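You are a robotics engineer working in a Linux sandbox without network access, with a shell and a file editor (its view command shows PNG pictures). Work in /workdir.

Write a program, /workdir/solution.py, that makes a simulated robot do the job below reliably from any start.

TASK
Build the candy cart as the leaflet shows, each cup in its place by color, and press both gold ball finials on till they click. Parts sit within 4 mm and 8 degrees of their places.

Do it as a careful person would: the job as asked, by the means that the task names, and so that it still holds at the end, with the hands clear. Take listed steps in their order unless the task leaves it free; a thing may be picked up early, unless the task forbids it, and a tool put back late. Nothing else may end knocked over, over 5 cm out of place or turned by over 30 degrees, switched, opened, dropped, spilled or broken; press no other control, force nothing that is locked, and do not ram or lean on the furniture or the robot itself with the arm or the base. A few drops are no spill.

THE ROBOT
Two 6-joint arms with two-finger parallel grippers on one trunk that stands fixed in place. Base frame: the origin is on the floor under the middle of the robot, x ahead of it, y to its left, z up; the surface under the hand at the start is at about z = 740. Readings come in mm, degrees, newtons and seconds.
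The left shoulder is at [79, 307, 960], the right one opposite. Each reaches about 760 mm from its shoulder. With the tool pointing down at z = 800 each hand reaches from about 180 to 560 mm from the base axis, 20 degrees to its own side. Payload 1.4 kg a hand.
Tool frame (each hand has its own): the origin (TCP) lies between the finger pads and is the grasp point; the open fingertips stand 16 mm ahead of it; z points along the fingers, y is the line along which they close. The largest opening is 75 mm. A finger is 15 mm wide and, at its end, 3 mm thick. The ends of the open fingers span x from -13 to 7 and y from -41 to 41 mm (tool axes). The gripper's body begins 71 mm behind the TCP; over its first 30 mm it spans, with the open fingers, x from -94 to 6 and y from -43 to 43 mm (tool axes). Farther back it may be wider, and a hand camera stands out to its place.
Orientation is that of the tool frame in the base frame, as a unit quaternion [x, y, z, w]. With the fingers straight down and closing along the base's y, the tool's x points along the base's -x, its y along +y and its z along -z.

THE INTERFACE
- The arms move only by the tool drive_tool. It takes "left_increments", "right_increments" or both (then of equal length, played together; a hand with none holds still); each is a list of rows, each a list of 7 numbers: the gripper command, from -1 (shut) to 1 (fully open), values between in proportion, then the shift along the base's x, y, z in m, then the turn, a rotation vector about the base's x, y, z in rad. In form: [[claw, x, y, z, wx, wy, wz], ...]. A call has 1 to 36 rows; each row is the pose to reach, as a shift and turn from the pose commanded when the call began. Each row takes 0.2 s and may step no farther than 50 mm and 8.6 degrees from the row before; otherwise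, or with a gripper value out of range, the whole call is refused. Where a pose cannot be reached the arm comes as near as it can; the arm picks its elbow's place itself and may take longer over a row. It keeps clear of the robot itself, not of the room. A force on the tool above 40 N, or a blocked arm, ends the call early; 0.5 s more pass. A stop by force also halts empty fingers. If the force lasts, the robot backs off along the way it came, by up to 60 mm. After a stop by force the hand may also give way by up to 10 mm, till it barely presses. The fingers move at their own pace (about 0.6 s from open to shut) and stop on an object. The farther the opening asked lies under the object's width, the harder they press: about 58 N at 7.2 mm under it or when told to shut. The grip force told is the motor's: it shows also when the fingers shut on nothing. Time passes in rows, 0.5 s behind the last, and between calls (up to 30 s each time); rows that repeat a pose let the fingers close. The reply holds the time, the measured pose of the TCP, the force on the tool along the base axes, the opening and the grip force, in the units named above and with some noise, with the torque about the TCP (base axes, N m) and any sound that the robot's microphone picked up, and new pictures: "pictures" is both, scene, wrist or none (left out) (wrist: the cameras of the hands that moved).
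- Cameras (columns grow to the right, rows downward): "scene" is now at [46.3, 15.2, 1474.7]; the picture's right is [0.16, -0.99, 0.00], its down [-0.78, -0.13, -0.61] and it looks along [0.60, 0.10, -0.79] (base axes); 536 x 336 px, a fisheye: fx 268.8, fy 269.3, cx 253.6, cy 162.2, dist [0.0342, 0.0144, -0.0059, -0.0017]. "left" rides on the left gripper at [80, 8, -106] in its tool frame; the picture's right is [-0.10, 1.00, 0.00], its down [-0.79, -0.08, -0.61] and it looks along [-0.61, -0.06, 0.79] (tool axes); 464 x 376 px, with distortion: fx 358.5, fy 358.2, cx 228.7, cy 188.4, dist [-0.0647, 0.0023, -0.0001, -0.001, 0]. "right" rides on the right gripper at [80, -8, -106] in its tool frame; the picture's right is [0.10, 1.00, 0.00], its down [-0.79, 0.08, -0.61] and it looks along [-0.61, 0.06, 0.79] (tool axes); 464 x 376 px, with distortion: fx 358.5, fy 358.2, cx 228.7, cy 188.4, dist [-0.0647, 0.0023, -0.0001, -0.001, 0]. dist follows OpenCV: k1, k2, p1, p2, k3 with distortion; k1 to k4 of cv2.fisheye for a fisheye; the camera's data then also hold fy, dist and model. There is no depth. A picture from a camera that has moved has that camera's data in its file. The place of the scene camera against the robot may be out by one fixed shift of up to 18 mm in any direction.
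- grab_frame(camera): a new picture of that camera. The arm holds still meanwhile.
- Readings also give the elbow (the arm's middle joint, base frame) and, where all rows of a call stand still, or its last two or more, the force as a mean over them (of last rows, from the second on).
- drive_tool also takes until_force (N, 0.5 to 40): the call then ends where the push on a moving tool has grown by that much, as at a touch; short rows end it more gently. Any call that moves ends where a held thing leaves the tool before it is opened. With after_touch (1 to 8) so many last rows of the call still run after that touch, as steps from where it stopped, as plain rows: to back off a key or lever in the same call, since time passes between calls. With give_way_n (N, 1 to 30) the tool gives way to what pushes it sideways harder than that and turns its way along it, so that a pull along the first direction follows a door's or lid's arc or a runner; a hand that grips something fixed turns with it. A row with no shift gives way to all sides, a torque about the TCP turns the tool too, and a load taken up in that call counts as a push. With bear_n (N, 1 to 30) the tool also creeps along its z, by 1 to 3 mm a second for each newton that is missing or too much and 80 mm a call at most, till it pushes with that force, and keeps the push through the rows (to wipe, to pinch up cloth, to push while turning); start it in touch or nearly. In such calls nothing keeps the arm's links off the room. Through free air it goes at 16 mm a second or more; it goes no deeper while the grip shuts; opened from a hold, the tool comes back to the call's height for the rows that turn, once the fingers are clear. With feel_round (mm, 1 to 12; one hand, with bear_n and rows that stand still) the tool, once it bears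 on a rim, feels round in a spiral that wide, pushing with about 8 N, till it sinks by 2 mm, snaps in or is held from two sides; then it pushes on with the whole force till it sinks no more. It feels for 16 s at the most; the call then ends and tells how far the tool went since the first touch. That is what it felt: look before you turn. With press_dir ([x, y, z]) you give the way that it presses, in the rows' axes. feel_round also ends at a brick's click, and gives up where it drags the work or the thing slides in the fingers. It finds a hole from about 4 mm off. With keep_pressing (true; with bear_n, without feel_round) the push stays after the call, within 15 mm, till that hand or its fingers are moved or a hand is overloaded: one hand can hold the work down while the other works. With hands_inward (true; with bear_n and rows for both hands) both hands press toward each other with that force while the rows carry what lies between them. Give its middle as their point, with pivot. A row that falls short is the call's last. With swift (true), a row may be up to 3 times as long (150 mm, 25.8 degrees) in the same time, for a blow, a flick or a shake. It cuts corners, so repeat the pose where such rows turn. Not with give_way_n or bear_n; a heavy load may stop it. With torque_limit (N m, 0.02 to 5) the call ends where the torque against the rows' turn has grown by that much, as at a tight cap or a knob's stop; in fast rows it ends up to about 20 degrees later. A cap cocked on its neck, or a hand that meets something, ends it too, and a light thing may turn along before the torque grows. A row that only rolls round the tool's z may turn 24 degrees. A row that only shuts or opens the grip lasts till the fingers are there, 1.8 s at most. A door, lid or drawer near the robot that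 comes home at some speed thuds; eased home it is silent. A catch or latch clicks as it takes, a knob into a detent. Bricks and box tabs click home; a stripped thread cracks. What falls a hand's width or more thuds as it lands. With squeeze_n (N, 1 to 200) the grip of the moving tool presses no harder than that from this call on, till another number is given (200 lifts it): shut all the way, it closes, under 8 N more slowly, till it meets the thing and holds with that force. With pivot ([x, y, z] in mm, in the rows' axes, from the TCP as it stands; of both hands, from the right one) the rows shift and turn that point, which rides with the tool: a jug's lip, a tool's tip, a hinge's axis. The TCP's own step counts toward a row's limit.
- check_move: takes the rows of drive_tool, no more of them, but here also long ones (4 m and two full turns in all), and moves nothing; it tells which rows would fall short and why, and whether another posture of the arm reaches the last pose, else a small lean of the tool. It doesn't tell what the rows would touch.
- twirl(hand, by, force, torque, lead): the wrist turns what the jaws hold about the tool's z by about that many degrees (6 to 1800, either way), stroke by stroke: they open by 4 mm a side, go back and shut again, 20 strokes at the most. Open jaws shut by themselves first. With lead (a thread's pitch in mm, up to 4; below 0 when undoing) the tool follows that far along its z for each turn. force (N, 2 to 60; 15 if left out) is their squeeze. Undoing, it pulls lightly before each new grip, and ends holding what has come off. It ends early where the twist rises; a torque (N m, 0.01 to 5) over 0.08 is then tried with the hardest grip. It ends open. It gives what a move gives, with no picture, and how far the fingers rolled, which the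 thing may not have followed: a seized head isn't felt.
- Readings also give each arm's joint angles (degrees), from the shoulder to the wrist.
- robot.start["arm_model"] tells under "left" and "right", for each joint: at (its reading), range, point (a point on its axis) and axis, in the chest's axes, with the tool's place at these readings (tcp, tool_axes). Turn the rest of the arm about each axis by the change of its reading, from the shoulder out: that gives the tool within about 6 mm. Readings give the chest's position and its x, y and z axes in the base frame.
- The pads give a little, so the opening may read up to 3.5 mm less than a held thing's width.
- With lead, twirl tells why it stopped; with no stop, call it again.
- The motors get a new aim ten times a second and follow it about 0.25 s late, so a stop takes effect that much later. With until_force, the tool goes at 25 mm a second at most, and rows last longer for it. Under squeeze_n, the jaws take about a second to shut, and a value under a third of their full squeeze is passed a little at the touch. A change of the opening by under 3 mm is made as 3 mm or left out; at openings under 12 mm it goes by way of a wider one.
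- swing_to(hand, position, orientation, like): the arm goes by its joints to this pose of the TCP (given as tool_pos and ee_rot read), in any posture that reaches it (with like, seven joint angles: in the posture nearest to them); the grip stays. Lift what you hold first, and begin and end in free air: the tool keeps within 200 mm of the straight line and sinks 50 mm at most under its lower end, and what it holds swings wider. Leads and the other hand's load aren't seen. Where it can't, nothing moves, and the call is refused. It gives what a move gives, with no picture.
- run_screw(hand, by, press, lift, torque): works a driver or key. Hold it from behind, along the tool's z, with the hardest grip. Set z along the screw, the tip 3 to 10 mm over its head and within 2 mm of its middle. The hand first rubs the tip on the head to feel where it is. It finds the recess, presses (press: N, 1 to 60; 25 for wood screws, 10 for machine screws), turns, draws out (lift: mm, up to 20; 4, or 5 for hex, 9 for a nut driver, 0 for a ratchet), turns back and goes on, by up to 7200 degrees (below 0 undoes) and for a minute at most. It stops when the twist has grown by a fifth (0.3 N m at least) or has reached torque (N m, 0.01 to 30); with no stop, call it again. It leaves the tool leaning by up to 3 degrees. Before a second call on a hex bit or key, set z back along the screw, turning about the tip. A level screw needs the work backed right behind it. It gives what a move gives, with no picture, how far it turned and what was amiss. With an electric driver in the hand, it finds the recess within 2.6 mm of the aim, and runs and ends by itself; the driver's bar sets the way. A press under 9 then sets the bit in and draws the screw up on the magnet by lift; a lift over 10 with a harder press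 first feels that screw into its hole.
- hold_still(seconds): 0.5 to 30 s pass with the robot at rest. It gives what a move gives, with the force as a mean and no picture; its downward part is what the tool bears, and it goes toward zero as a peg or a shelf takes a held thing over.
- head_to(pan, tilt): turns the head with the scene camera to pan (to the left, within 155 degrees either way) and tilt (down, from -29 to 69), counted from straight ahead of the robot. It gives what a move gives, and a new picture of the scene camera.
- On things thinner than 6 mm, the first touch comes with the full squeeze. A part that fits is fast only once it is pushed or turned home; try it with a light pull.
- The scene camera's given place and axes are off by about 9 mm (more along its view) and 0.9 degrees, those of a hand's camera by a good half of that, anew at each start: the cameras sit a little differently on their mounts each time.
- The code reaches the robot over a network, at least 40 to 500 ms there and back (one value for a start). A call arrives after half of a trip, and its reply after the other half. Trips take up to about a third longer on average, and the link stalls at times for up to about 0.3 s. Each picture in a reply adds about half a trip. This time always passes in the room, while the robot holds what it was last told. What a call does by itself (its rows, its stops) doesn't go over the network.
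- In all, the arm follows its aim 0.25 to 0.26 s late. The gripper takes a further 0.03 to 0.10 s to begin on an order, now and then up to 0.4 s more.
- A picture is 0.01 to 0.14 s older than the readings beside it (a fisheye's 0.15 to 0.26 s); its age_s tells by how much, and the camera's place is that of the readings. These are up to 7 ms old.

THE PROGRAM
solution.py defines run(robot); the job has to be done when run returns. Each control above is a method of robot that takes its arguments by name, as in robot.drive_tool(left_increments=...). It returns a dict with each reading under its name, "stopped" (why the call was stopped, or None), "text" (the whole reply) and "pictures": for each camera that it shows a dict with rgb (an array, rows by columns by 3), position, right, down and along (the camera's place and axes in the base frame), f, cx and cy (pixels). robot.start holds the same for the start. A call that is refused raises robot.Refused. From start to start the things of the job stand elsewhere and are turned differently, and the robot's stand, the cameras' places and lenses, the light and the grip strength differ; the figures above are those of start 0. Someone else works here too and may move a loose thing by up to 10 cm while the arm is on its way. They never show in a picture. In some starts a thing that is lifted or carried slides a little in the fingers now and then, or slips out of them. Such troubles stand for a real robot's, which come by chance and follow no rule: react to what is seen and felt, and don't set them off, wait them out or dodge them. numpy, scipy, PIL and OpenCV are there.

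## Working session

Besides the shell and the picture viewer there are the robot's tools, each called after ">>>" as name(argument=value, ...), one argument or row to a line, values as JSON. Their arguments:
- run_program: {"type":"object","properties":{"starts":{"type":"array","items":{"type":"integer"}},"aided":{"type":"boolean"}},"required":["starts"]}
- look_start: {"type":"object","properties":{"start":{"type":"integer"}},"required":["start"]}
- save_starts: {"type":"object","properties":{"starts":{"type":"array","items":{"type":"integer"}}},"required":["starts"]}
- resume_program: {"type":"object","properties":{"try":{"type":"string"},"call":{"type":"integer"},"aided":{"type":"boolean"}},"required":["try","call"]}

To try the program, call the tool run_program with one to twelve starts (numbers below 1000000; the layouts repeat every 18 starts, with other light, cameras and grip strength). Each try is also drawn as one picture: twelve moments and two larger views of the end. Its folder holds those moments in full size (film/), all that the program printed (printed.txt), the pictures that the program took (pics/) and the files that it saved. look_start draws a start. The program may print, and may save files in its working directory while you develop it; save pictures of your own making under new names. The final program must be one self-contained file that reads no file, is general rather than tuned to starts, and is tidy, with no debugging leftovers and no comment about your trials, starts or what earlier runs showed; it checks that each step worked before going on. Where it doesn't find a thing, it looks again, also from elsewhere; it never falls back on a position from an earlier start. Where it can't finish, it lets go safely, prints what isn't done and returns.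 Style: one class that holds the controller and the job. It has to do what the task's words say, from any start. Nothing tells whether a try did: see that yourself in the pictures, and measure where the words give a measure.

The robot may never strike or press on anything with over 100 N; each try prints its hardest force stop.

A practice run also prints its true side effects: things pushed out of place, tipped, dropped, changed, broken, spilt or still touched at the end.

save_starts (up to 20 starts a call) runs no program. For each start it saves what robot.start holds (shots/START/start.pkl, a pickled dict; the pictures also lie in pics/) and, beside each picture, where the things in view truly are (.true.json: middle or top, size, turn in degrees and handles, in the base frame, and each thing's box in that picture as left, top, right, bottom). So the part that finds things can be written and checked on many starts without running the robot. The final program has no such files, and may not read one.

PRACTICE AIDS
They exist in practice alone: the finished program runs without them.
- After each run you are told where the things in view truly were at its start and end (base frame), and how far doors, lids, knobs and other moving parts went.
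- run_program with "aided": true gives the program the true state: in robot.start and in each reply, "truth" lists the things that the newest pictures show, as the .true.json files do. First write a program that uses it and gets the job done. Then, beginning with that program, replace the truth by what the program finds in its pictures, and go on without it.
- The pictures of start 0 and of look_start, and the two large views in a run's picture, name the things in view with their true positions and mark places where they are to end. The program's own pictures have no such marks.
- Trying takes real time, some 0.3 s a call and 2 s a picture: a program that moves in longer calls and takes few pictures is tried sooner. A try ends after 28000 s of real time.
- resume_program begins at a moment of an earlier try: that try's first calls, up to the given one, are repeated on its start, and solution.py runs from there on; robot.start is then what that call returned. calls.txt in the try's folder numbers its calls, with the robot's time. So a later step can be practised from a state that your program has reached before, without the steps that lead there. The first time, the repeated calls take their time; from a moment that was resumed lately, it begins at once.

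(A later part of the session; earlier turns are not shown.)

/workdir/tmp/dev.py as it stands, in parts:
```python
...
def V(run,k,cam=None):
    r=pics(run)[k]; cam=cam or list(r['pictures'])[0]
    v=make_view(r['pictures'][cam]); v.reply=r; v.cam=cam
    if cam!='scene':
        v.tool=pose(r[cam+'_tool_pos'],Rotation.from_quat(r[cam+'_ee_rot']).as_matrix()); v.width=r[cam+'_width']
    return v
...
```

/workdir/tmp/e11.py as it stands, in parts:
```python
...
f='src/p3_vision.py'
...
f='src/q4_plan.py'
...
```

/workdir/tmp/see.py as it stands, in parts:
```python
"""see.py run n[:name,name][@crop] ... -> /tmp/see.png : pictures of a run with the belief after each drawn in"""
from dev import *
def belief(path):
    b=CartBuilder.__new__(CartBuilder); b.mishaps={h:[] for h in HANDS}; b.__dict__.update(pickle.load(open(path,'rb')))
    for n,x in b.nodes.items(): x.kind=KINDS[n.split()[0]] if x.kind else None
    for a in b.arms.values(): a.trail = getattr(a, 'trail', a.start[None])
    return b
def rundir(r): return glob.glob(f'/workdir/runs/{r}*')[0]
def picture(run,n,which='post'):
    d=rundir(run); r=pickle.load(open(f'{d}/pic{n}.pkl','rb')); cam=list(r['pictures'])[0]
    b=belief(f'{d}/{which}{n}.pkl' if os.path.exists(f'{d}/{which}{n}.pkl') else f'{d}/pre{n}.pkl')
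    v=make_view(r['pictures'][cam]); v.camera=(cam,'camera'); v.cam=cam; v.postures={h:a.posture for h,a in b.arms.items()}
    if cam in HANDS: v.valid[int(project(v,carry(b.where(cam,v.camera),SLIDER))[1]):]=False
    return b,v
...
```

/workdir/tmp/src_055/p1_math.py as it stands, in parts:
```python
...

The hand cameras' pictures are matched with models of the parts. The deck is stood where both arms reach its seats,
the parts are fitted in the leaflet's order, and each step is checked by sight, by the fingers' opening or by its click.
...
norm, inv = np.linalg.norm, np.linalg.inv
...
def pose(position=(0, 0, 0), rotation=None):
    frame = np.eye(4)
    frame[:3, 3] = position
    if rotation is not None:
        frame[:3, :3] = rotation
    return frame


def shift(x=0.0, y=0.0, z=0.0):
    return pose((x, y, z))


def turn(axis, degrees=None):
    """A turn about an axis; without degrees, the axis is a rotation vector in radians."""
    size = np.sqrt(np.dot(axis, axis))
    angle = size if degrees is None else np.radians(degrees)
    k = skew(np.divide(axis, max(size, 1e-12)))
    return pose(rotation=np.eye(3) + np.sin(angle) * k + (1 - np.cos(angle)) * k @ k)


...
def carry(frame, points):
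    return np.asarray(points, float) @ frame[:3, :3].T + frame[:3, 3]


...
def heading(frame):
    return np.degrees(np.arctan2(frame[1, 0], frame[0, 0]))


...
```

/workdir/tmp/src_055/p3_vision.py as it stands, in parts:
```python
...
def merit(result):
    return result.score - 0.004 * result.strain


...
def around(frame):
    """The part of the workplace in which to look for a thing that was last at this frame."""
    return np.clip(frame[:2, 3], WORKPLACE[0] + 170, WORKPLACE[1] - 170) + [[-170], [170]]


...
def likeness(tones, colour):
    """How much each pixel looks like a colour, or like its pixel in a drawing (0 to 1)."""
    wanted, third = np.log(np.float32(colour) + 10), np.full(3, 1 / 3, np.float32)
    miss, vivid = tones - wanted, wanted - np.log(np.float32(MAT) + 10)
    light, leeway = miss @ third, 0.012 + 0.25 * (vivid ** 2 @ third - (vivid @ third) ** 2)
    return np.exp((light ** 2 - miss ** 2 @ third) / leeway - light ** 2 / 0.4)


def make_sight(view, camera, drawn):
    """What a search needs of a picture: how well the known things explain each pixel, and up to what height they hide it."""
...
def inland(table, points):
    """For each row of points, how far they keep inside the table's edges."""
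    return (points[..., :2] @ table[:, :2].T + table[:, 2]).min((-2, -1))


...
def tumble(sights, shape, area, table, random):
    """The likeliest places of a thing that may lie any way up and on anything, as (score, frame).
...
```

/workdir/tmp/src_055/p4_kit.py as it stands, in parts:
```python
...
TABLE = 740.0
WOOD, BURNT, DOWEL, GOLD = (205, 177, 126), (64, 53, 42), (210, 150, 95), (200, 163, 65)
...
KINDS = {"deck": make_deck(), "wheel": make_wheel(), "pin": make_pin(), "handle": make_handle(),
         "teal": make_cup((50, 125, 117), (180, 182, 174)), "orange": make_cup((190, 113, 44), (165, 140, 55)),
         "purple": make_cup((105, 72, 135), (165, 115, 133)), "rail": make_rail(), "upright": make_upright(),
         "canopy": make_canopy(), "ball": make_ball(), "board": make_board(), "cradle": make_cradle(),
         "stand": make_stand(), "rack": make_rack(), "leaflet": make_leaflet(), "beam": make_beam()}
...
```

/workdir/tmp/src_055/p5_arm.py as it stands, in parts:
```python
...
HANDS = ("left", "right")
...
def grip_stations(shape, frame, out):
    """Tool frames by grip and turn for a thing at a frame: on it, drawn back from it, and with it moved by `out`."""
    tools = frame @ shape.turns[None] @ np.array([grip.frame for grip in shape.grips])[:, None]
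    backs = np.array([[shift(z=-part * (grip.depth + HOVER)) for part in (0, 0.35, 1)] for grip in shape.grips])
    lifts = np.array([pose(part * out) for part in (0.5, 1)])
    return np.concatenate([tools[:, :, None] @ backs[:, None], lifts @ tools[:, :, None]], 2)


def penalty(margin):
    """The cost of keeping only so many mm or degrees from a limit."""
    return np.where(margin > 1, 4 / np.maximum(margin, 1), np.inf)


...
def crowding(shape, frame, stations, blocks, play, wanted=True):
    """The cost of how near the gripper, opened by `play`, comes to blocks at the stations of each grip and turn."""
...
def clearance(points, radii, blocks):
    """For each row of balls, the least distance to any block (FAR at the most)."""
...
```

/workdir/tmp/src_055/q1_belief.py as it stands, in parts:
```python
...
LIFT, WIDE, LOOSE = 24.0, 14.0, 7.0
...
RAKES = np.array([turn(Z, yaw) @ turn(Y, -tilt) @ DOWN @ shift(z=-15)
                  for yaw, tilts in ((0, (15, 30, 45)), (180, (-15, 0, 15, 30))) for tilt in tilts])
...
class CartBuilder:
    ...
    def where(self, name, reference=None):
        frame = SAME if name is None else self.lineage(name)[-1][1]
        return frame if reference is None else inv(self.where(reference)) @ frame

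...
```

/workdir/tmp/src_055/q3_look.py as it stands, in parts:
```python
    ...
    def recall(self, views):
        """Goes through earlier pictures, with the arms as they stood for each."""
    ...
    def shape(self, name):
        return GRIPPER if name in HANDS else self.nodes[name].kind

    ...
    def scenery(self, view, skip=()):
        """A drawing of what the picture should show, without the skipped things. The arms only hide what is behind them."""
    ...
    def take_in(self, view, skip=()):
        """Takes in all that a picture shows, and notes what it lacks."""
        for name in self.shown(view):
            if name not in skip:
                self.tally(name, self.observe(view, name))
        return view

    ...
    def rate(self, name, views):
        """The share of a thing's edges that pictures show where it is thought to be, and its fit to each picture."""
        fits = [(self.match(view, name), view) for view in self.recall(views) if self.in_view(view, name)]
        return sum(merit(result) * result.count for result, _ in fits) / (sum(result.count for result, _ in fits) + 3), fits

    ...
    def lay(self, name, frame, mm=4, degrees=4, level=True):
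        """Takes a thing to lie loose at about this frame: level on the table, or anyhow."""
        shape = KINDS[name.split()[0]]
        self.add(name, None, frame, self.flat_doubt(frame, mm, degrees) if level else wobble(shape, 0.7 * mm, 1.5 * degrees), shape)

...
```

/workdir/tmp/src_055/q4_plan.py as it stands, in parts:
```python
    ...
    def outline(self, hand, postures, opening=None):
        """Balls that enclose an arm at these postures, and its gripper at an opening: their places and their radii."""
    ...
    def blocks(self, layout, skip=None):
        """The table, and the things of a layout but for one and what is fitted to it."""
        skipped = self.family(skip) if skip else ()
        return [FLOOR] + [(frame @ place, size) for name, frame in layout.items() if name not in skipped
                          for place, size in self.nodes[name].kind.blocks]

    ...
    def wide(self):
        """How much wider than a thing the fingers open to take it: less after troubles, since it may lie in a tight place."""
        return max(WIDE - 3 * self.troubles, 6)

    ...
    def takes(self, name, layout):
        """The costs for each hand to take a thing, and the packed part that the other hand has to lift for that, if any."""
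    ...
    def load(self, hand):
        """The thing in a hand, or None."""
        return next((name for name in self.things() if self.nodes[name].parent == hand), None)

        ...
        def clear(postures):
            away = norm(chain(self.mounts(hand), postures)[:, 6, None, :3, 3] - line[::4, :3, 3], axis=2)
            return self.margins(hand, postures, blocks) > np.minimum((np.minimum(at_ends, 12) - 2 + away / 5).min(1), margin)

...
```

>>> run_program(
  starts=[130,131,132,133],
)

```text
start 130: the program ran to its end; ended at 1944 s after 953 calls; force stops 0; side effects: none; picture: runs/055_start130/film.png
truly, at the start (base frame, mm): plywood cart deck middle [500.0, 157.0, 784.0], turned -90.0 degrees; pink cart wheel middle [345.0, 457.0, 791.0], turned -90.0 degrees; gold axle pin middle [598.0, -44.0, 754.0], turned 90.0 degrees; white scalloped rail middle [405.0, 405.0, 765.0], turned -90.0 degrees; white cart upright middle [530.0, 450.0, 817.0], turned -90.0 degrees; pink cart wheel middle [345.0, 353.0, 791.0], turned -90.0 degrees; gold axle pin middle [366.0, 125.0, 754.0], turned -94.0 degrees; white scalloped rail middle [465.0, 405.0, 765.0], turned -90.0 degrees; white cart upright middle [530.0, 360.0, 817.0], turned -90.0 degrees; teal candy cup middle [381.0, -216.0, 757.0], turned 129.0 degrees; orange candy cup middle [394.0, -353.0, 757.0], turned -144.0 degrees; purple candy cup middle [473.0, -27.0, 757.0], turned 33.0 degrees; striped canopy middle [525.0, -199.0, 759.0], turned -92.0 degrees; candy chalkboard middle [335.0, -137.0, 784.0], turned -90.0 degrees; cart handle middle [325.0, 170.0, 761.0], turned 0.0 degrees; gold ball finial middle [292.0, -238.0, 751.0], turned -135.0 degrees
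truly, at the end (base frame, mm): plywood cart deck middle [409.0, 86.0, 784.0], turned 45.0 degrees; pink cart wheel middle [405.0, 163.0, 786.0], turned 45.0 degrees; gold axle pin middle [395.0, 175.0, 794.0], turned 75.0 degrees; white scalloped rail middle [397.0, 129.0, 812.0], turned -135.0 degrees; white cart upright middle [358.0, 34.0, 864.0], turned 135.0 degrees; pink cart wheel middle [487.0, 82.0, 786.0], turned -135.0 degrees; white scalloped rail middle [453.0, 74.0, 812.0], turned -135.0 degrees; white cart upright middle [492.0, 169.0, 864.0], turned -45.0 degrees; teal candy cup middle [387.0, 64.0, 817.0], turned -138.0 degrees; orange candy cup middle [425.0, 101.0, 817.0], turned -141.0 degrees; purple candy cup middle [462.0, 140.0, 817.0], turned 49.0 degrees; striped canopy middle [425.0, 102.0, 920.0], turned -135.0 degrees; candy chalkboard middle [425.0, 102.0, 965.0], turned 45.0 degrees; cart handle middle [325.0, 2.0, 818.0], turned 45.0 degrees; gold ball finial middle [492.0, 169.0, 935.0], turned -89.0 degrees; gold ball finial middle [358.0, 34.0, 935.0], turned -107.0 degrees
dropped
The cart is built.

start 131: the program ran to its end; ended at 1504 s after 806 calls; force stops 0; side effects: none; picture: runs/055_start131/film.png
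truly, at the start (base frame, mm): plywood cart deck middle [514.0, 76.0, 784.0], turned 95.0 degrees; pink cart wheel middle [345.0, 357.0, 791.0], turned -90.0 degrees; gold axle pin middle [443.0, -410.0, 754.0], turned -1.0 degrees; white scalloped rail middle [405.0, 305.0, 765.0], turned -90.0 degrees; white cart upright middle [530.0, 350.0, 817.0], turned -90.0 degrees; pink cart wheel middle [345.0, 253.0, 791.0], turned -90.0 degrees; gold axle pin middle [439.0, -108.0, 754.0], turned 94.0 degrees; white scalloped rail middle [465.0, 305.0, 765.0], turned -90.0 degrees; white cart upright middle [530.0, 260.0, 817.0], turned -90.0 degrees; teal candy cup middle [400.0, -207.0, 757.0], turned 79.0 degrees; orange candy cup middle [451.0, -287.0, 757.0], turned 16.0 degrees; purple candy cup middle [491.0, -194.0, 757.0], turned 1.0 degrees; striped canopy middle [590.0, -282.0, 759.0], turned 90.0 degrees; candy chalkboard middle [335.0, -237.0, 784.0], turned -90.0 degrees; cart handle middle [325.0, 70.0, 761.0], turned 0.0 degrees; gold ball finial middle [302.0, -321.0, 751.0], turned -78.0 degrees
truly, at the end (base frame, mm): plywood cart deck middle [485.0, -35.0, 784.0], turned 137.0 degrees; pink cart wheel middle [407.0, -41.0, 786.0], turned -43.0 degrees; white scalloped rail middle [441.0, -48.0, 812.0], turned 137.0 degrees; white cart upright middle [398.0, 45.0, 864.0], turned -133.0 degrees; striped canopy middle [468.0, -20.0, 920.0], turned 137.0 degrees; candy chalkboard middle [468.0, -20.0, 965.0], turned -43.0 degrees; cart handle middle [571.0, -115.0, 818.0], turned -43.0 degrees; gold ball finial middle [398.0, 45.0, 935.0], turned -106.0 degrees; gold ball finial middle [537.0, -85.0, 935.0], turned 78.0 degrees; white bearing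 disc middle [335.0, -695.0, 744.0], turned -90.0 degrees; leaflet middle [770.0, -29.0, 873.0], turned -94.0 degrees; rainbow wheel middle [490.0, -615.0, 754.0], turned -70.0 degrees
dropped
the pin 1 is nowhere to be seen
the pin 1 is nowhere to be seen
the pin 1 is nowhere to be seen
the pin 1 is nowhere to be seen
dropped

start 132: the program ran to its end; ended at 1136 s after 530 calls; force stops 0; side effects: none; picture: runs/055_start132/film.png
truly, at the start (base frame, mm): plywood cart deck middle [527.0, 103.0, 784.0], turned 112.0 degrees; pink cart wheel middle [345.0, 407.0, 791.0], turned -90.0 degrees; gold axle pin middle [567.0, -152.0, 754.0], turned 125.0 degrees; white scalloped rail middle [405.0, 355.0, 765.0], turned -90.0 degrees; white cart upright middle [530.0, 400.0, 817.0], turned -90.0 degrees; pink cart wheel middle [345.0, 303.0, 791.0], turned -90.0 degrees; gold axle pin middle [573.0, -225.0, 754.0], turned -142.0 degrees; white scalloped rail middle [465.0, 355.0, 765.0], turned -90.0 degrees; white cart upright middle [530.0, 310.0, 817.0], turned -90.0 degrees; teal candy cup middle [460.0, -206.0, 757.0], turned -98.0 degrees; orange candy cup middle [319.0, -354.0, 757.0], turned 97.0 degrees; purple candy cup middle [416.0, -131.0, 757.0], turned -53.0 degrees; striped canopy middle [722.0, -284.0, 759.0], turned -32.0 degrees; candy chalkboard middle [335.0, -187.0, 784.0], turned -90.0 degrees; cart handle middle [325.0, 120.0, 761.0], turned 0.0 degrees; gold ball finial middle [456.0, -262.0, 751.0], turned 10.0 degrees
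truly, at the end (base frame, mm): plywood cart deck middle [426.0, 29.0, 784.0], turned 29.0 degrees; pink cart wheel middle [444.0, 105.0, 786.0], turned 29.0 degrees; gold axle pin middle [436.0, 118.0, 794.0], turned 95.0 degrees; white scalloped rail middle [464.0, 6.0, 812.0], turned -151.0 degrees; white cart upright middle [363.0, -6.0, 864.0], turned 119.0 degrees; pink cart wheel middle [500.0, 5.0, 786.0], turned -151.0 degrees; white scalloped rail middle [427.0, 74.0, 812.0], turned -151.0 degrees; white cart upright middle [545.0, 114.0, 743.0], turned 34.0 degrees; teal candy cup middle [399.0, 14.0, 817.0], turned -142.0 degrees; orange candy cup middle [447.0, 40.0, 817.0], turned 75.0 degrees; purple candy cup middle [493.0, 66.0, 817.0], turned -28.0 degrees; striped canopy middle [722.0, -284.0, 759.0], turned -32.0 degrees; candy chalkboard middle [335.0, -187.0, 784.0], turned -90.0 degrees; cart handle middle [322.0, -29.0, 818.0], turned 29.0 degrees; gold ball finial middle [456.0, -262.0, 751.0], turned 10.0 degrees; gold ball finial middle [351.0, -248.0, 751.0], turned -45.0 degrees
dropped
the right arm has no free way
the right arm has no free way
the right arm has no free way
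dropped
no arm can fit the upright 1 from where it was
no arm can fit the upright 1 from where it was
no arm can fit the upright 1 from where it was

start 133: the program ran to its end; ended at 2427 s after 1052 calls; force stops 0; side effects: cart bar on the floor; picture: runs/055_start133/film.png
truly, at the start (base frame, mm): plywood cart deck middle [510.0, 89.0, 784.0], turned -86.0 degrees; pink cart wheel middle [345.0, 407.0, 791.0], turned -90.0 degrees; gold axle pin middle [452.0, -128.0, 754.0], turned -169.0 degrees; white scalloped rail middle [405.0, 355.0, 765.0], turned -90.0 degrees; white cart upright middle [530.0, 400.0, 817.0], turned -90.0 degrees; pink cart wheel middle [345.0, 303.0, 791.0], turned -90.0 degrees; gold axle pin middle [482.0, -110.0, 754.0], turned 104.0 degrees; white scalloped rail middle [465.0, 355.0, 765.0], turned -90.0 degrees; white cart upright middle [530.0, 310.0, 817.0], turned -90.0 degrees; teal candy cup middle [438.0, -204.0, 757.0], turned -152.0 degrees; orange candy cup middle [473.0, -351.0, 757.0], turned -58.0 degrees; purple candy cup middle [312.0, -11.0, 757.0], turned 85.0 degrees; striped canopy middle [606.0, -246.0, 759.0], turned -80.0 degrees; candy chalkboard middle [335.0, -187.0, 784.0], turned -90.0 degrees; cart handle middle [325.0, 120.0, 761.0], turned 0.0 degrees; gold ball finial middle [290.0, -193.0, 751.0], turned -108.0 degrees
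truly, at the end (base frame, mm): plywood cart deck middle [483.0, 7.0, 784.0], turned 149.0 degrees; pink cart wheel middle [408.0, -14.0, 786.0], turned 149.0 degrees; white scalloped rail middle [444.0, -14.0, 812.0], turned 149.0 degrees; white cart upright middle [382.0, 68.0, 864.0], turned -121.0 degrees; striped canopy middle [463.0, 19.0, 920.0], turned -31.0 degrees; candy chalkboard middle [463.0, 19.0, 965.0], turned -31.0 degrees; gold ball finial middle [367.0, -45.0, 752.0], turned 64.0 degrees; gold ball finial middle [545.0, -30.0, 935.0], turned 82.0 degrees; white bearing disc middle [335.0, -645.0, 744.0], turned -90.0 degrees; leaflet middle [786.0, 133.0, 873.0], turned -81.0 degrees; rainbow wheel middle [490.0, -565.0, 754.0], turned -70.0 degrees
dropped
the handle is nowhere to be seen
the handle is nowhere to be seen
the handle is nowhere to be seen
the handle is nowhere to be seen
dropped
the rail 1 isn't where it was
the left arm was held up
dropped
dropped
no arm can fit the ball 1 from where it was
no arm can fit the ball 1 from where it was
```

```bash
cd /workdir/runs; for d in 055_*; do echo $d; grep "!! DROP\|!! at\|TROUBLE\|GAVE\|CRASH\|Trace\|real" $d/dbg.txt | grep -v "TROUBLE dropped" | cut -c1-165 | head -30; done
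```

```text
055_start130
[847] !! DROP board 2/27 [ 355.6 -126.2  797.2]
[892] !! at board None [ 378.  -398.5  742. ] x [ 1.  0. -0.] y [ 0. -0.  1.] z [ 0. -1. -0.]
[953] ** real 3044 cpu 396
055_start131
[119] !! DROP pin 1 14/74 [456.8 -55.3 842. ]
[167] !! TROUBLE the pin 1 is nowhere to be seen
[206] !! TROUBLE the pin 1 is nowhere to be seen
[245] !! TROUBLE the pin 1 is nowhere to be seen
[286] !! TROUBLE the pin 1 is nowhere to be seen
[286] !! GAVE UP pin 1
[540] !! DROP upright 2 9/39 [593.4 265.9 868. ]
[559] !! at upright 2 None [584.  233.4 760. ] x [-0.5  0.8  0.1] y [-0.3 -0.  -1. ] z [-0.8 -0.6  0.2]
[806] ** real 2217 cpu 403
055_start132
[107] !! DROP wheel 2 24/34 [340.8 247.9 839.4]
[128] !! at wheel 2 None [355.9 185.5 758.7] x [ 0.   1.  -0.2] y [0.3 0.2 0.9] z [ 1.  -0.1 -0.3]
[153] !! TROUBLE the right arm has no free way
[154] !! TROUBLE the right arm has no free way
[155] !! TROUBLE the right arm has no free way
[177] !! at wheel 2 None [ 528.7 -298.8  748. ] x [1.  0.1 0. ] y [-0.  0.  1.] z [ 0.1 -1.   0. ]
[458] !! DROP upright 1 7/36 [521.4 210.6 829.3]
[479] !! at upright 1 None [547.3 112.4 743. ] x [ 0.8  0.6 -0. ] y [0. 0. 1.] z [ 0.6 -0.8  0. ]
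[502] !! TROUBLE no arm can fit the upright 1 from where it was
[516] !! at upright 1 None [547.2 112.3 743. ] x [ 0.8  0.6 -0. ] y [0. 0. 1.] z [ 0.6 -0.8  0. ]
[516] !! TROUBLE no arm can fit the upright 1 from where it was
[530] !! at upright 1 None [547.3 112.3 743. ] x [ 0.8  0.6 -0. ] y [0. 0. 1.] z [ 0.6 -0.8  0. ]
[530] !! TROUBLE no arm can fit the upright 1 from where it was
[530] !! GAVE UP upright 1
[530] ** real 1645 cpu 309
055_start133
[255] !! DROP handle 2/27 [328.4 118.1 812.3]
[294] !! TROUBLE the handle is nowhere to be seen
[330] !! TROUBLE the handle is nowhere to be seen
[366] !! TROUBLE the handle is nowhere to be seen
[404] !! TROUBLE the handle is nowhere to be seen
[404] !! GAVE UP handle
[492] !! DROP rail 1 11/37 [421.6 263.6 844.2]
[513] !! at rail 1 None [442.  220.2 754.4] x [-0.8  0.6  0.1] y [-0.   0.2 -1. ] z [-0.7 -0.7 -0.2]
[516] !! TROUBLE the rail 1 isn't where it was
[530] !! at rail 1 None [471.8 158.9 742.9] x [ 0.8 -0.6  0. ] y [0. 0. 1.] z [-0.6 -0.8  0. ]
[543] !! TROUBLE the left arm was held up
[562] !! at rail 1 None [469.  161.1 742.9] x [ 0.8 -0.6 -0. ] y [ 0. -0.  1.] z [-0.6 -0.8  0. ]
[685] !! DROP upright 2 19/35 [616.4 151.6 893.4]
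[706] !! at upright 2 None [539.2 223.  755.4] x [0.9 0.4 0.1] y [ 0.   0.2 -1. ] z [-0.4  0.9  0.2]
[946] !! DROP ball 1 46/77 [349.7 -19.1 968.8]
[978] !! at ball 1 None [367.8 -43.9 751.5] x [-0.4  0.8 -0.5] y [0.8 0.5 0.3] z [ 0.5 -0.2 -0.8]
[978] !! TROUBLE no arm can fit the ball 1 from where it was
[1003] !! at ball 1 None [367.8 -43.9 751.3] x [-0.5  0.7 -0.5] y [0.7 0.7 0.2] z [ 0.5 -0.2 -0.8]
[1003] !! TROUBLE no arm can fit the ball 1 from where it was
[1028] !! at ball 1 None [367.8 -44.  750.9] x [-0.5  0.6 -0.5] y [0.7 0.7 0.2] z [ 0.5 -0.2 -0.8]
[1028] !! GAVE UP ball 1
[1052] ** real 3204 cpu 546
```

```bash
cd /workdir/tmp; grep -n "look\|find" ../runs/055_start131/dbg.txt | sed -n '/\[12[0-9]\]/,/\[17[0-9]\]/p' | cut -c1-140 | head; python3 - <<'EOF'
import glob
for r,lo,hi in (('055_start131',119,168),('055_start132',502,530),('055_start133',1003,1028)):
    print(r,sorted(n for n in (int(f.split('pic')[-1][:-4]) for f in glob.glob(f'/workdir/runs/{r}/pic*.pkl')) if lo<n<=hi))
EOF
ls ../runs/055_start132/ck5* ../runs/055_start133/ck10*
```

```text
60:[129]  look s deck:0.61/180/0/4.2
62:[141] !! find pin 1 4 False [   0.    0. 5000.] -> [   0.    0. 5000.] [0. 0. 1.]
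63:[167] !! find pin 1 15 False [   0.    0. 5000.] -> [   0.    0. 5000.] [0. 0. 1.]
66:[170]  look s deck:0.61/177/0/4.5 wheel 1:0.28/28/0/0.9
055_start131 [129, 130, 133, 135, 137, 144, 146, 148, 150, 152, 156, 158, 160, 162, 164, 166]
055_start132 [505, 506, 509, 511, 513, 519, 520, 523, 525, 527]
055_start133 [1006, 1007, 1010, 1012, 1014, 1020, 1022, 1024]
../runs/055_start132/ck502.pkl
../runs/055_start132/ck516.pkl
../runs/055_start132/ck530.pkl
../runs/055_start133/ck1003.pkl
../runs/055_start133/ck1028.pkl
../runs/055_start133/ck1052.pkl
```

```bash
cd /workdir/tmp; cat > raw.py <<'EOF'
"""raw.py rundir:n ... : contact sheet from pic pickles"""
import sys,pickle,cv2,numpy as np
ims=[]
for a in sys.argv[1:]:
    d,n=a.split(':'); r=pickle.load(open(f'/workdir/runs/{d}/pic{n}.pkl','rb')); cam,p=list(r['pictures'].items())[0]
    im=np.ascontiguousarray(p['rgb'][...,::-1] if cam=='scene' else p['rgb'][::-1,::-1,::-1]); im=cv2.resize(im,(464,376)); im=np.clip(im*(110/im.mean()),0,255).astype(np.uint8); cv2.putText(im,n+cam[0],(4,16),0,0.55,(0,255,255),2); ims.append(im)
while len(ims)%3: ims.append(ims[0]*0)
cv2.imwrite('/tmp/see.png',np.vstack([np.hstack(ims[i:i+3]) for i in range(0,len(ims),3)]))
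EOF
a=055_start131; python3 raw.py $a:130 $a:133 $a:135 $a:137 $a:148 $a:160 055_start132:509 055_start132:511 055_start132:513 055_start133:1010 055_start133:1012 055_start133:1022
```

```text
(no output)
```

View /tmp/see.png

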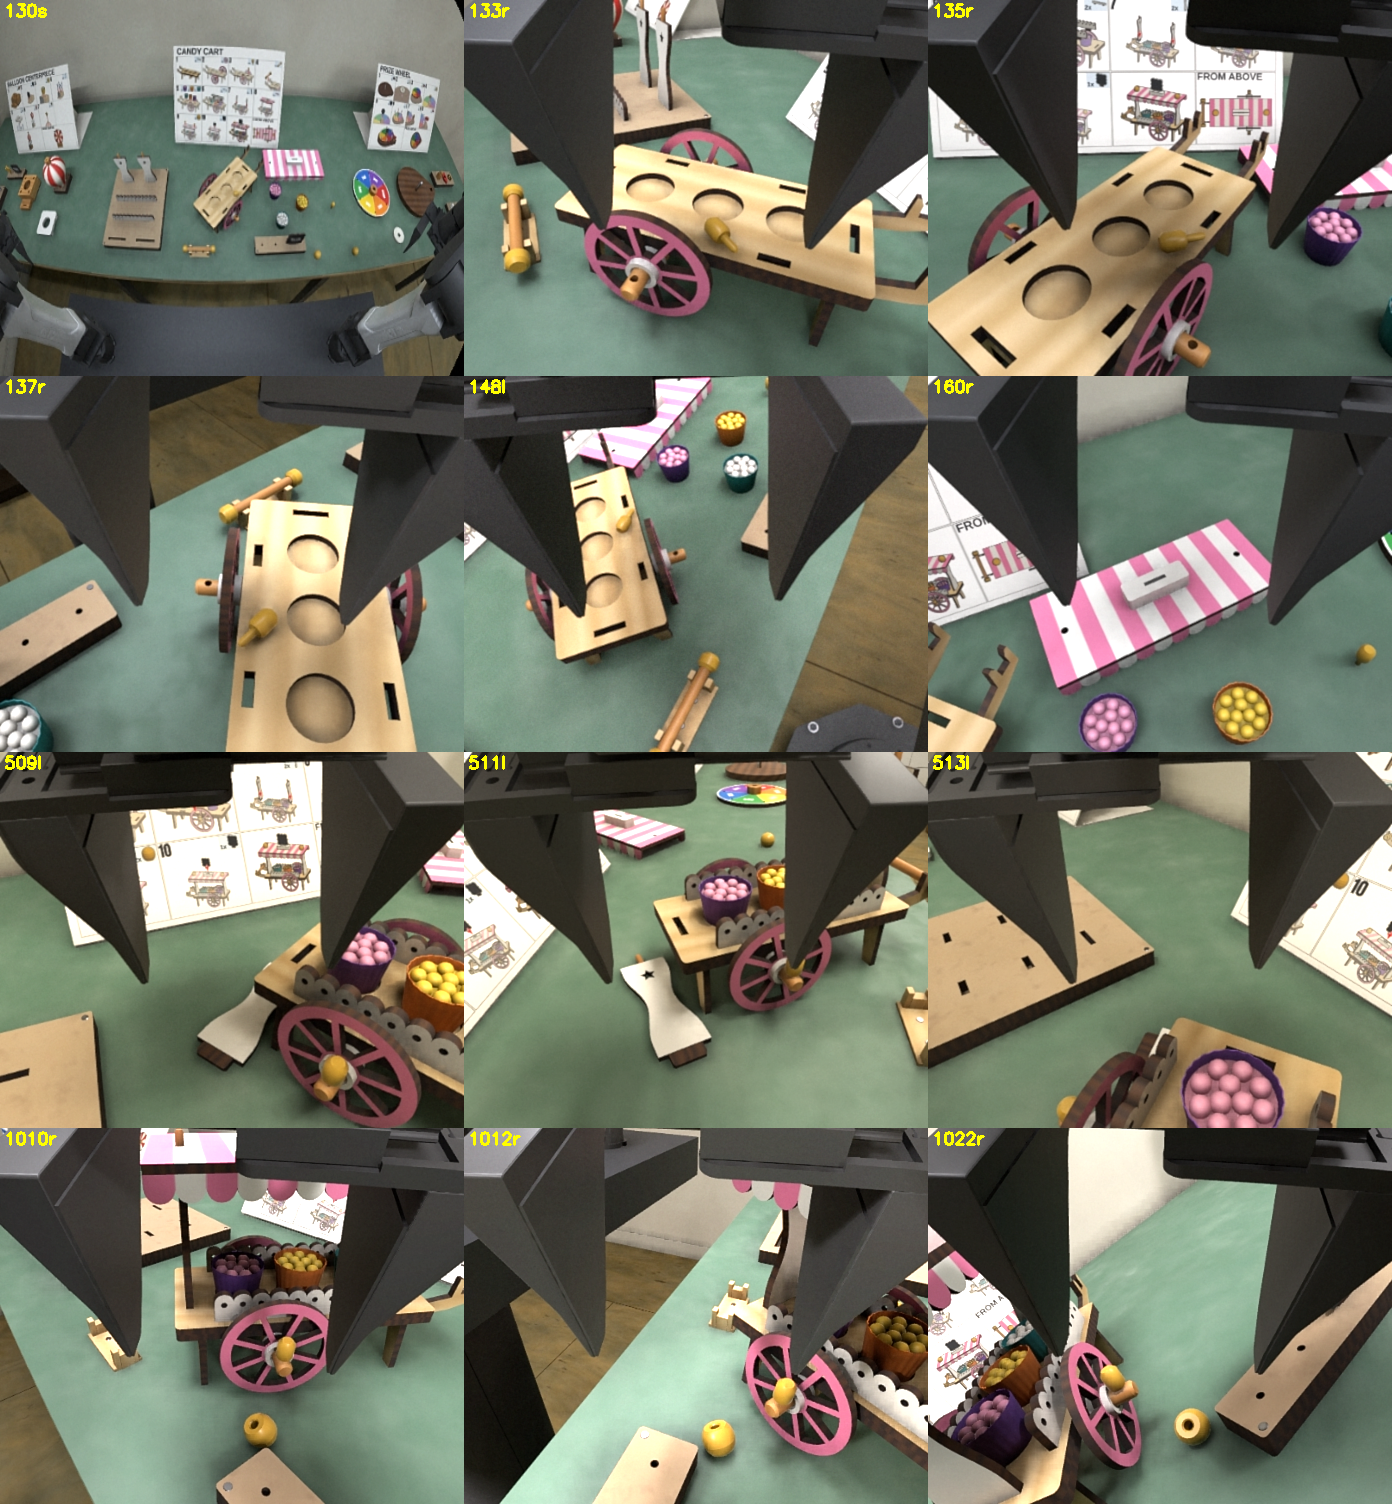

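```bash
cd /workdir/tmp; cat > tpin.py <<'EOF'
from see import *
run='055_start131'; name='pin 1'
b=belief(rundir(run)+'/pre137.pkl'); V=[picture(run,n)[1] for n in (130,133,135,137)]
b.take_in(V[-1],b.lost)
last=b.lost[name]; area=around(last); shape=KINDS['pin']
sights=[make_sight(v,b.where(v.camera),b.scenery(v,[name])) for v in b.recall(V)]
places=tumble(sights,shape,area,b.table,b.random)
for s,f in places:
    b.lay(name,f,level=False); e,fits=b.rate(name,V); print(f'{s:.2f} {e:.2f}',carry(f,shape.middle),f[:3,2],[(round(merit(r),2),r.count) for r,_ in fits])
ims=[]
for sight,v in list(zip(sights,V))[1:]:
    usual=np.maximum(sight.usual,0.8*likeness(sight.tones,0.5*sight.drawn.colours[sight.drawn.face]))
    L=[likeness(sight.tones,sh*np.array(GOLD))-usual for sh in (0.45,0.85)]
    ims.append(np.vstack([np.clip(v.image[::-1,::-1,::-1],0,255)]+[np.repeat(np.clip(128+127*l[::-1,::-1,None],0,255),3,2) for l in L]).astype(np.uint8))
cv2.imwrite('/tmp/see.png',np.hstack(ims))
print(b.where('deck'))
EOF
OMP_NUM_THREADS=1 python3 tpin.py
```

```text
0.47 0.36 [455.83 -53.53 812.36] [-0.13  0.99  0.06] [(np.float64(0.25), 10), (np.float64(0.39), 50), (np.float64(0.36), 54), (np.float64(0.38), 60)]
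0.40 0.21 [453.57 -44.98 814.9 ] [ 0.26 -0.81 -0.52] [(np.float64(0.24), 11), (np.float64(0.3), 45), (np.float64(0.15), 55), (np.float64(0.2), 53)]
0.39 0.15 [453.78 -48.35 815.27] [ 0.34 -0.08 -0.94] [(0.0, 0), (np.float64(0.19), 44), (np.float64(0.18), 43), (np.float64(0.12), 52)]
0.39 0.26 [457.45 -46.27 806.86] [-0.41 -0.28  0.87] [(0.0, 0), (np.float64(0.3), 35), (np.float64(0.29), 35), (np.float64(0.23), 35)]
0.37 0.19 [451.32 -49.75 816.23] [ 0.64  0.3  -0.71] [(0.0, 0), (np.float64(0.21), 52), (np.float64(0.22), 53), (np.float64(0.14), 56)]
0.25 0.28 [453.78 -48.35 815.27] [ 0.1  -0.99  0.12] [(np.float64(0.14), 11), (np.float64(0.38), 40), (np.float64(0.2), 59), (np.float64(0.37), 45)]
0.21 0.21 [455.59 -53.74 812.38] [-0.7  -0.09  0.71] [(0.0, 0), (np.float64(0.31), 33), (np.float64(0.24), 36), (np.float64(0.12), 38)]
0.19 0.17 [457.48 -47.7  807.19] [ 0.41  0.34 -0.85] [(0.0, 0), (np.float64(0.2), 28), (np.float64(0.2), 40), (np.float64(0.11), 37)]
0.18 0.25 [453.78 -48.35 815.27] [-0.34  0.08  0.94] [(0.0, 0), (np.float64(0.32), 35), (np.float64(0.21), 36), (np.float64(0.26), 38)]
0.17 0.24 [453.57 -44.98 814.9 ] [-0.51 -0.57  0.64] [(0.0, 0), (np.float64(0.28), 30), (np.float64(0.32), 38), (np.float64(0.16), 43)]
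0.16 0.13 [455.3  -54.16 813.04] [-0.13 -0.06 -0.99] [(0.0, 0), (np.float64(0.12), 52), (np.float64(0.11), 46), (np.float64(0.17), 56)]
0.15 0.22 [457.48 -47.7  807.19] [ 0.07 -0.94 -0.34] [(np.float64(0.16), 11), (np.float64(0.28), 31), (np.float64(0.14), 40), (np.float64(0.27), 49)]
[[ -0.71  -0.7    0.   470.91]
 [  0.7   -0.71  -0.   -18.81]
 [  0.    -0.     1.   805.82]
 [  0.     0.     0.     1.  ]]
```

View /tmp/see.png

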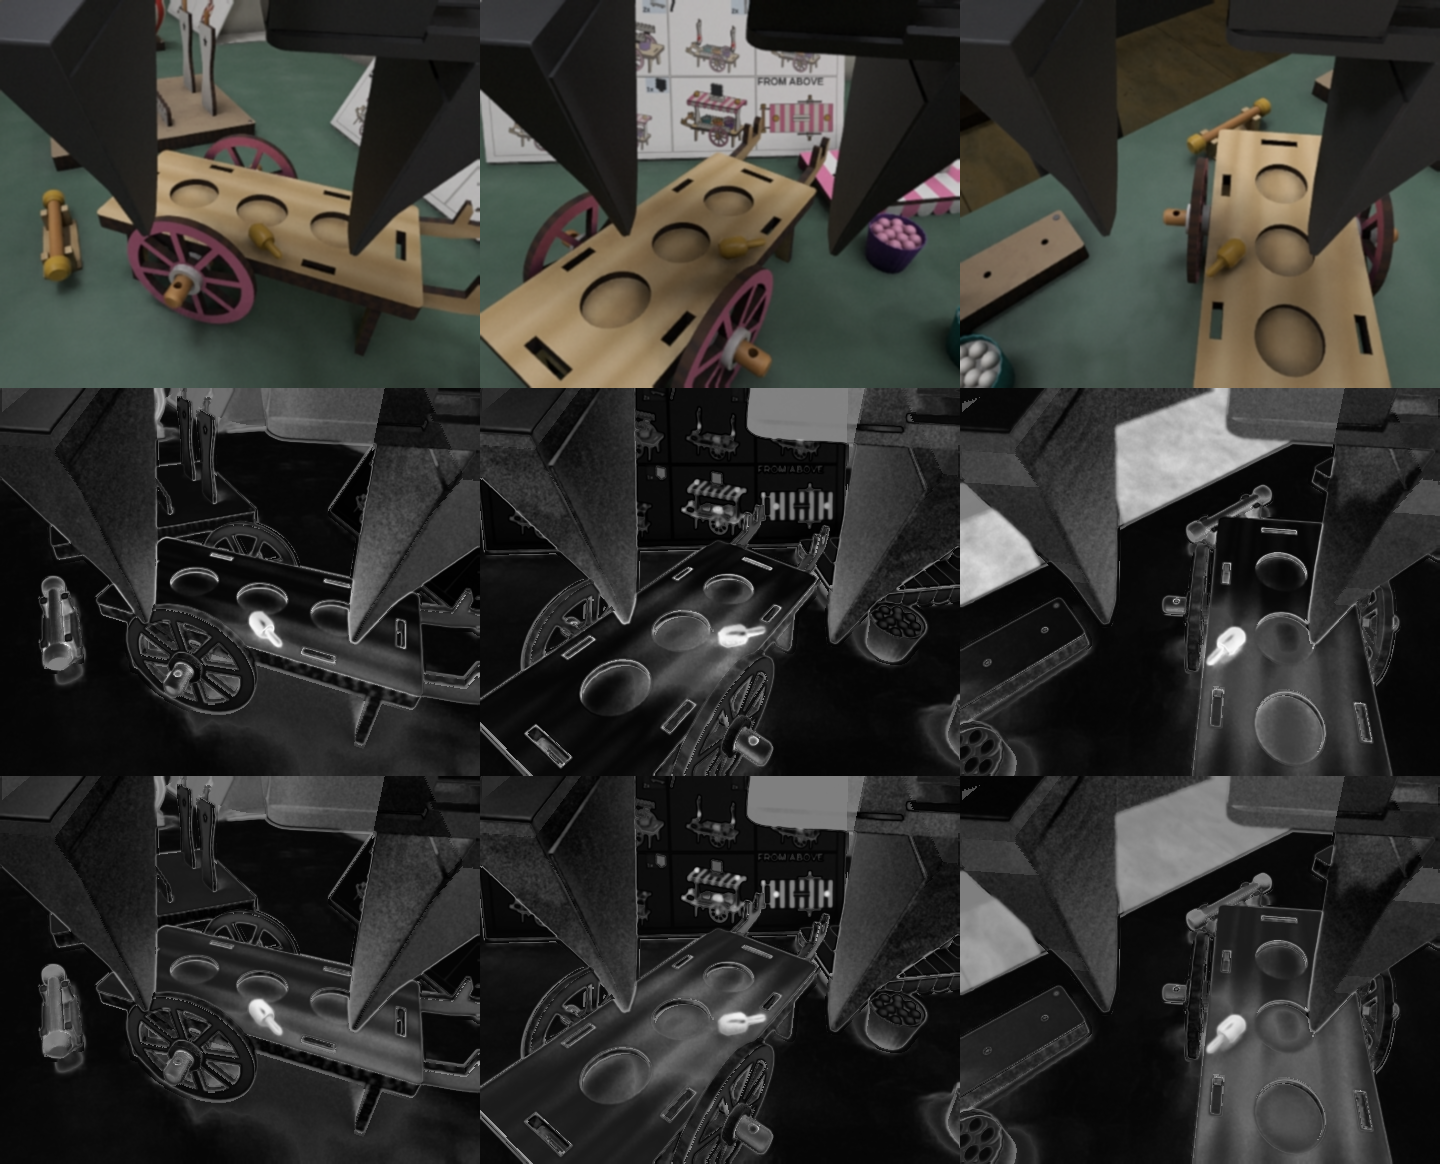

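```bash
cd /workdir/tmp; cat > tplan.py <<'EOF'
from see import *
for run,ck,name in (('055_start132',516,'upright 1'),('055_start133',978,'ball 1')):
  for tr in (1,3):
    d=rundir(run); f=f'{d}/ck{ck}.pkl'; b=belief(f); b.troubles=tr
    b.lost.clear(); shape=b.nodes[name].kind=KINDS[name.split()[0]].awkward
    layout=b.layout(); frame=layout[name]; blocks=b.blocks(layout,name); print(name,tr,frame[:3,3],'deck',b.where('deck')[:3,3],round(heading(b.where('deck'))),'in deck',b.where(name,'deck')[:3,3],b.where(name,'deck')[:3,2])
    costs,_=b.takes(name,layout); print({h:(round(c.min(),1),int(np.isfinite(c).sum())) for h,c in costs.items()})
    for hand in HANDS:
        st=grip_stations(shape,frame,LIFT*Z); po,room=b.postures(hand,st); reach=np.isfinite(penalty(room.reshape(st.shape[:3]).min(2)))
        cr=crowding(shape,frame,st,blocks,b.wide(),np.ones_like(reach)); print(hand,'reach',reach.sum(),'uncrowded',np.isfinite(cr).sum(),'both',(reach&np.isfinite(cr)).sum(),'lift',clearance(carry(frame, shape.hull) + [[LIFT*Z], [LIFT*Z + 35 * Z]], 0, blocks[1:]))
    hull=carry(frame,shape.hull); rows=[]
    if tr==1:
      for hand,yaw,far in itertools.product(HANDS,range(0,360,20),(45,90)):
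        axes = shift(*carry(frame, shape.middle)[:2], TABLE) @ turn(Z, yaw)
        x, y, _ = carry(inv(axes), hull).T
        push, behind = far * axes[:3, 0], x[np.abs(y) < 20].min() - 18
        stroke = [shift(behind + part * (far + 15), 0, z) for part, z in ((0, 30), (0, 0), (0.5, 0), (1, 0), (0.9, 30))]
        strokes = axes @ np.array(stroke) @ RAKES[:, None]
        postures, room = b.postures(hand, shift(z=6) @ strokes)
        points, radii = b.outline(hand, postures, 12)
        free = np.minimum(room, clearance(points, radii, blocks)).reshape(-1, 5).min(1)
        free = np.minimum(free, clearance(points[1::5], radii, b.blocks({name: frame})))
        swept = clearance(hull + np.linspace(0.2, 1, 5)[:, None, None] * push, 0, blocks[1:]).min()
        if free.max()>-3 and swept>-5:
            then = min(costs.min() for costs in b.takes(name, {**layout, name: pose(push) @ frame})[0].values())
            print('  ',hand,yaw,far,round(free.max(),1),round(swept,1),round(inland(b.table,hull+push)),then)
EOF
OMP_NUM_THREADS=1 python3 tplan.py; sed -n '/^def penalty/,$p' ../src/p5_arm.py; grep -n "def gripper_balls" -A16 ../src/p5_arm.py
```

```text
upright 1 1 [514.2  161.11 743.  ] deck [447.94  39.49 805.25] 29 in deck [117.06  74.13 -62.11] [ 0.09 -1.   -0.  ]
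{'left': (np.float64(inf), 0), 'right': (np.float64(inf), 0)}
left reach 10 uncrowded 1 both 0 lift [ 9.92 -2.84]
right reach 25 uncrowded 1 both 0 lift [ 9.92 -2.84]
   left 260 45 5.7 -2.2 237 inf
   left 280 45 5.9 -2.2 253 inf
   left 280 90 -2.3 -0.9 261 inf
   left 300 45 -1.6 5.7 267 inf
upright 1 3 [514.2  161.11 743.  ] deck [447.94  39.49 805.25] 29 in deck [117.06  74.13 -62.11] [ 0.09 -1.   -0.  ]
{'left': (np.float64(inf), 0), 'right': (np.float64(inf), 0)}
left reach 10 uncrowded 1 both 0 lift [ 9.92 -2.84]
right reach 25 uncrowded 1 both 0 lift [ 9.92 -2.84]
ball 1 1 [362.03 -41.19 760.44] deck [465.22  19.44 805.42] 149 in deck [ 56.91 105.43 -44.64] [-0.57 -0.06 -0.82]
{'left': (np.float64(inf), 0), 'right': (np.float64(inf), 0)}
left reach 111 uncrowded 0 both 0 lift [12.73 20.89]
right reach 117 uncrowded 0 both 0 lift [12.73 20.89]
   left 340 45 -0.8 9.2 148 7.247064734399076
   right 100 45 -0.5 7.8 98 inf
   right 120 45 -1.0 11.8 83 5.831420134391216
ball 1 3 [362.03 -41.19 760.44] deck [465.22  19.44 805.42] 149 in deck [ 56.91 105.43 -44.64] [-0.57 -0.06 -0.82]
{'left': (np.float64(inf), 0), 'right': (np.float64(inf), 0)}
left reach 111 uncrowded 0 both 0 lift [12.73 20.89]
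right reach 117 uncrowded 0 both 0 lift [12.73 20.89]
def penalty(margin):
    """The cost of keeping only so many mm or degrees from a limit."""
    return np.where(margin > 1, 4 / np.maximum(margin, 1), np.inf)


def softness(mounts, postures):
    """The cost of pressing down in these postures, by how far the arm gives for each newton."""
    frames = chain(mounts, postures)
    levers = np.cross(frames[:, :6, :3, 2], frames[:, 6:, :3, 3] - frames[:, :6, :3, 3])[..., 2]
    return 2 * np.maximum((levers ** 2 / STIFFNESS).sum(1) - 4.5, 0)


def crowding(shape, frame, stations, blocks, play, wanted=True):
    """The cost of how near the gripper, opened by `play`, comes to blocks at the stations of each grip and turn."""
    costs, own = np.full(stations.shape[:2], np.inf), [(frame @ place, size) for place, size in shape.blocks]
    for width in {grip.width for grip in shape.grips}:
        chosen = np.isinf(costs) & wanted & np.array([grip.width == width for grip in shape.grips])[:, None]
        places, radii = gripper_balls(round(min(width + play, 75)))
        points = carry_all(stations[chosen].reshape(-1, 4, 4), places)
        touching = clearance(points, radii, own).reshape(-1, 5)[:, :3].min(1) < 1
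        costs[chosen] = penalty(clearance(points, radii, blocks).reshape(-1, 5).min(1) * ~touching)
    return costs


def clearance(points, radii, blocks):
    """For each row of balls, the least distance to any block (FAR at the most)."""
    flat, sizes = points.reshape(-1, 3), np.broadcast_to(radii, points.shape[:2]).ravel()
    least, low, high = np.full(len(flat), FAR), flat.T - sizes - FAR / 2, flat.T + sizes + FAR / 2
    lowest, highest = low.min(1, initial=1e9), high.max(1, initial=-1e9)
    for frame, (a, b, c, corner, puff) in blocks:
        extent = np.abs(frame[:3, :3]) @ [a + corner, b + corner, c] + puff
        first, last = frame[:3, 3] - extent, frame[:3, 3] + extent
        if (first < highest).all() and (last > lowest).all():
            near = np.flatnonzero((low[2] < last[2]) & (high[1] > first[1]) & (low[1] < last[1]))
            near = near[(high[0, near] > first[0]) & (low[0, near] < last[0])]
            x, y, z = (np.abs((flat[near] - frame[:3, 3]) @ frame[:3, :3]) - [a, b, c]).T
            side = np.hypot(np.maximum(x, 0), np.maximum(y, 0)) + np.minimum(np.maximum(x, y), 0) - corner
            distance = np.hypot(np.maximum(side, 0), np.maximum(z, 0)) + np.minimum(np.maximum(side, z), 0)
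            least[near] = np.minimum(least[near], distance - puff - sizes[near])
    return least.reshape(points.shape[:2]).min(1)


81:def gripper_balls(opening):
82-    """Balls that enclose the gripper and its camera, with points over the fingers: their places and their radii."""
83-    balls = [(x, y, -80, 22) for x in (-76, -44, -12) for y in (-32, 0, 32)]
84-    balls += [(x, side * (opening / 2 + 10), -68, 17) for x in (-78, -55, -32, -9) for side in (-1, 1)]
85-    balls += [(-44, 0, -135, 36), (-44, 0, -108, 36), (5, 0, -128, 14), (30, 0, -124, 14), (55, 0, -120, 15), (86, 0, -114, 27)]
86-    sections = finger_sections(opening)[::-1]
87-    for z in (15.3, 14, 10, 5, 0, -6, -12, -19, -27, -36, -46, -58):
88-        corners = np.array([[np.interp(-z, -sections[:, 0, 2], values) for values in corner.T] for corner in sections.transpose(1, 0, 2)])
89-        count = int(np.ceil((corners[1, 0] - corners[0, 0]) / 9)) + 1
90-        points = np.vstack([np.linspace(corners[2], corners[3], count), np.linspace(corners[0], corners[1], count)[::2]])
91-        balls += [(x, side * y, z, 0) for x, y, z in points for side in (-1, 1)]
92-    return np.array(balls)[:, :3], np.array(balls)[:, 3]
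93-
94-
95-def grip_stations(shape, frame, out):
96-    """Tool frames by grip and turn for a thing at a frame: on it, drawn back from it, and with it moved by `out`."""
97-    tools = frame @ shape.turns[None] @ np.array([grip.frame for grip in shape.grips])[:, None]
```

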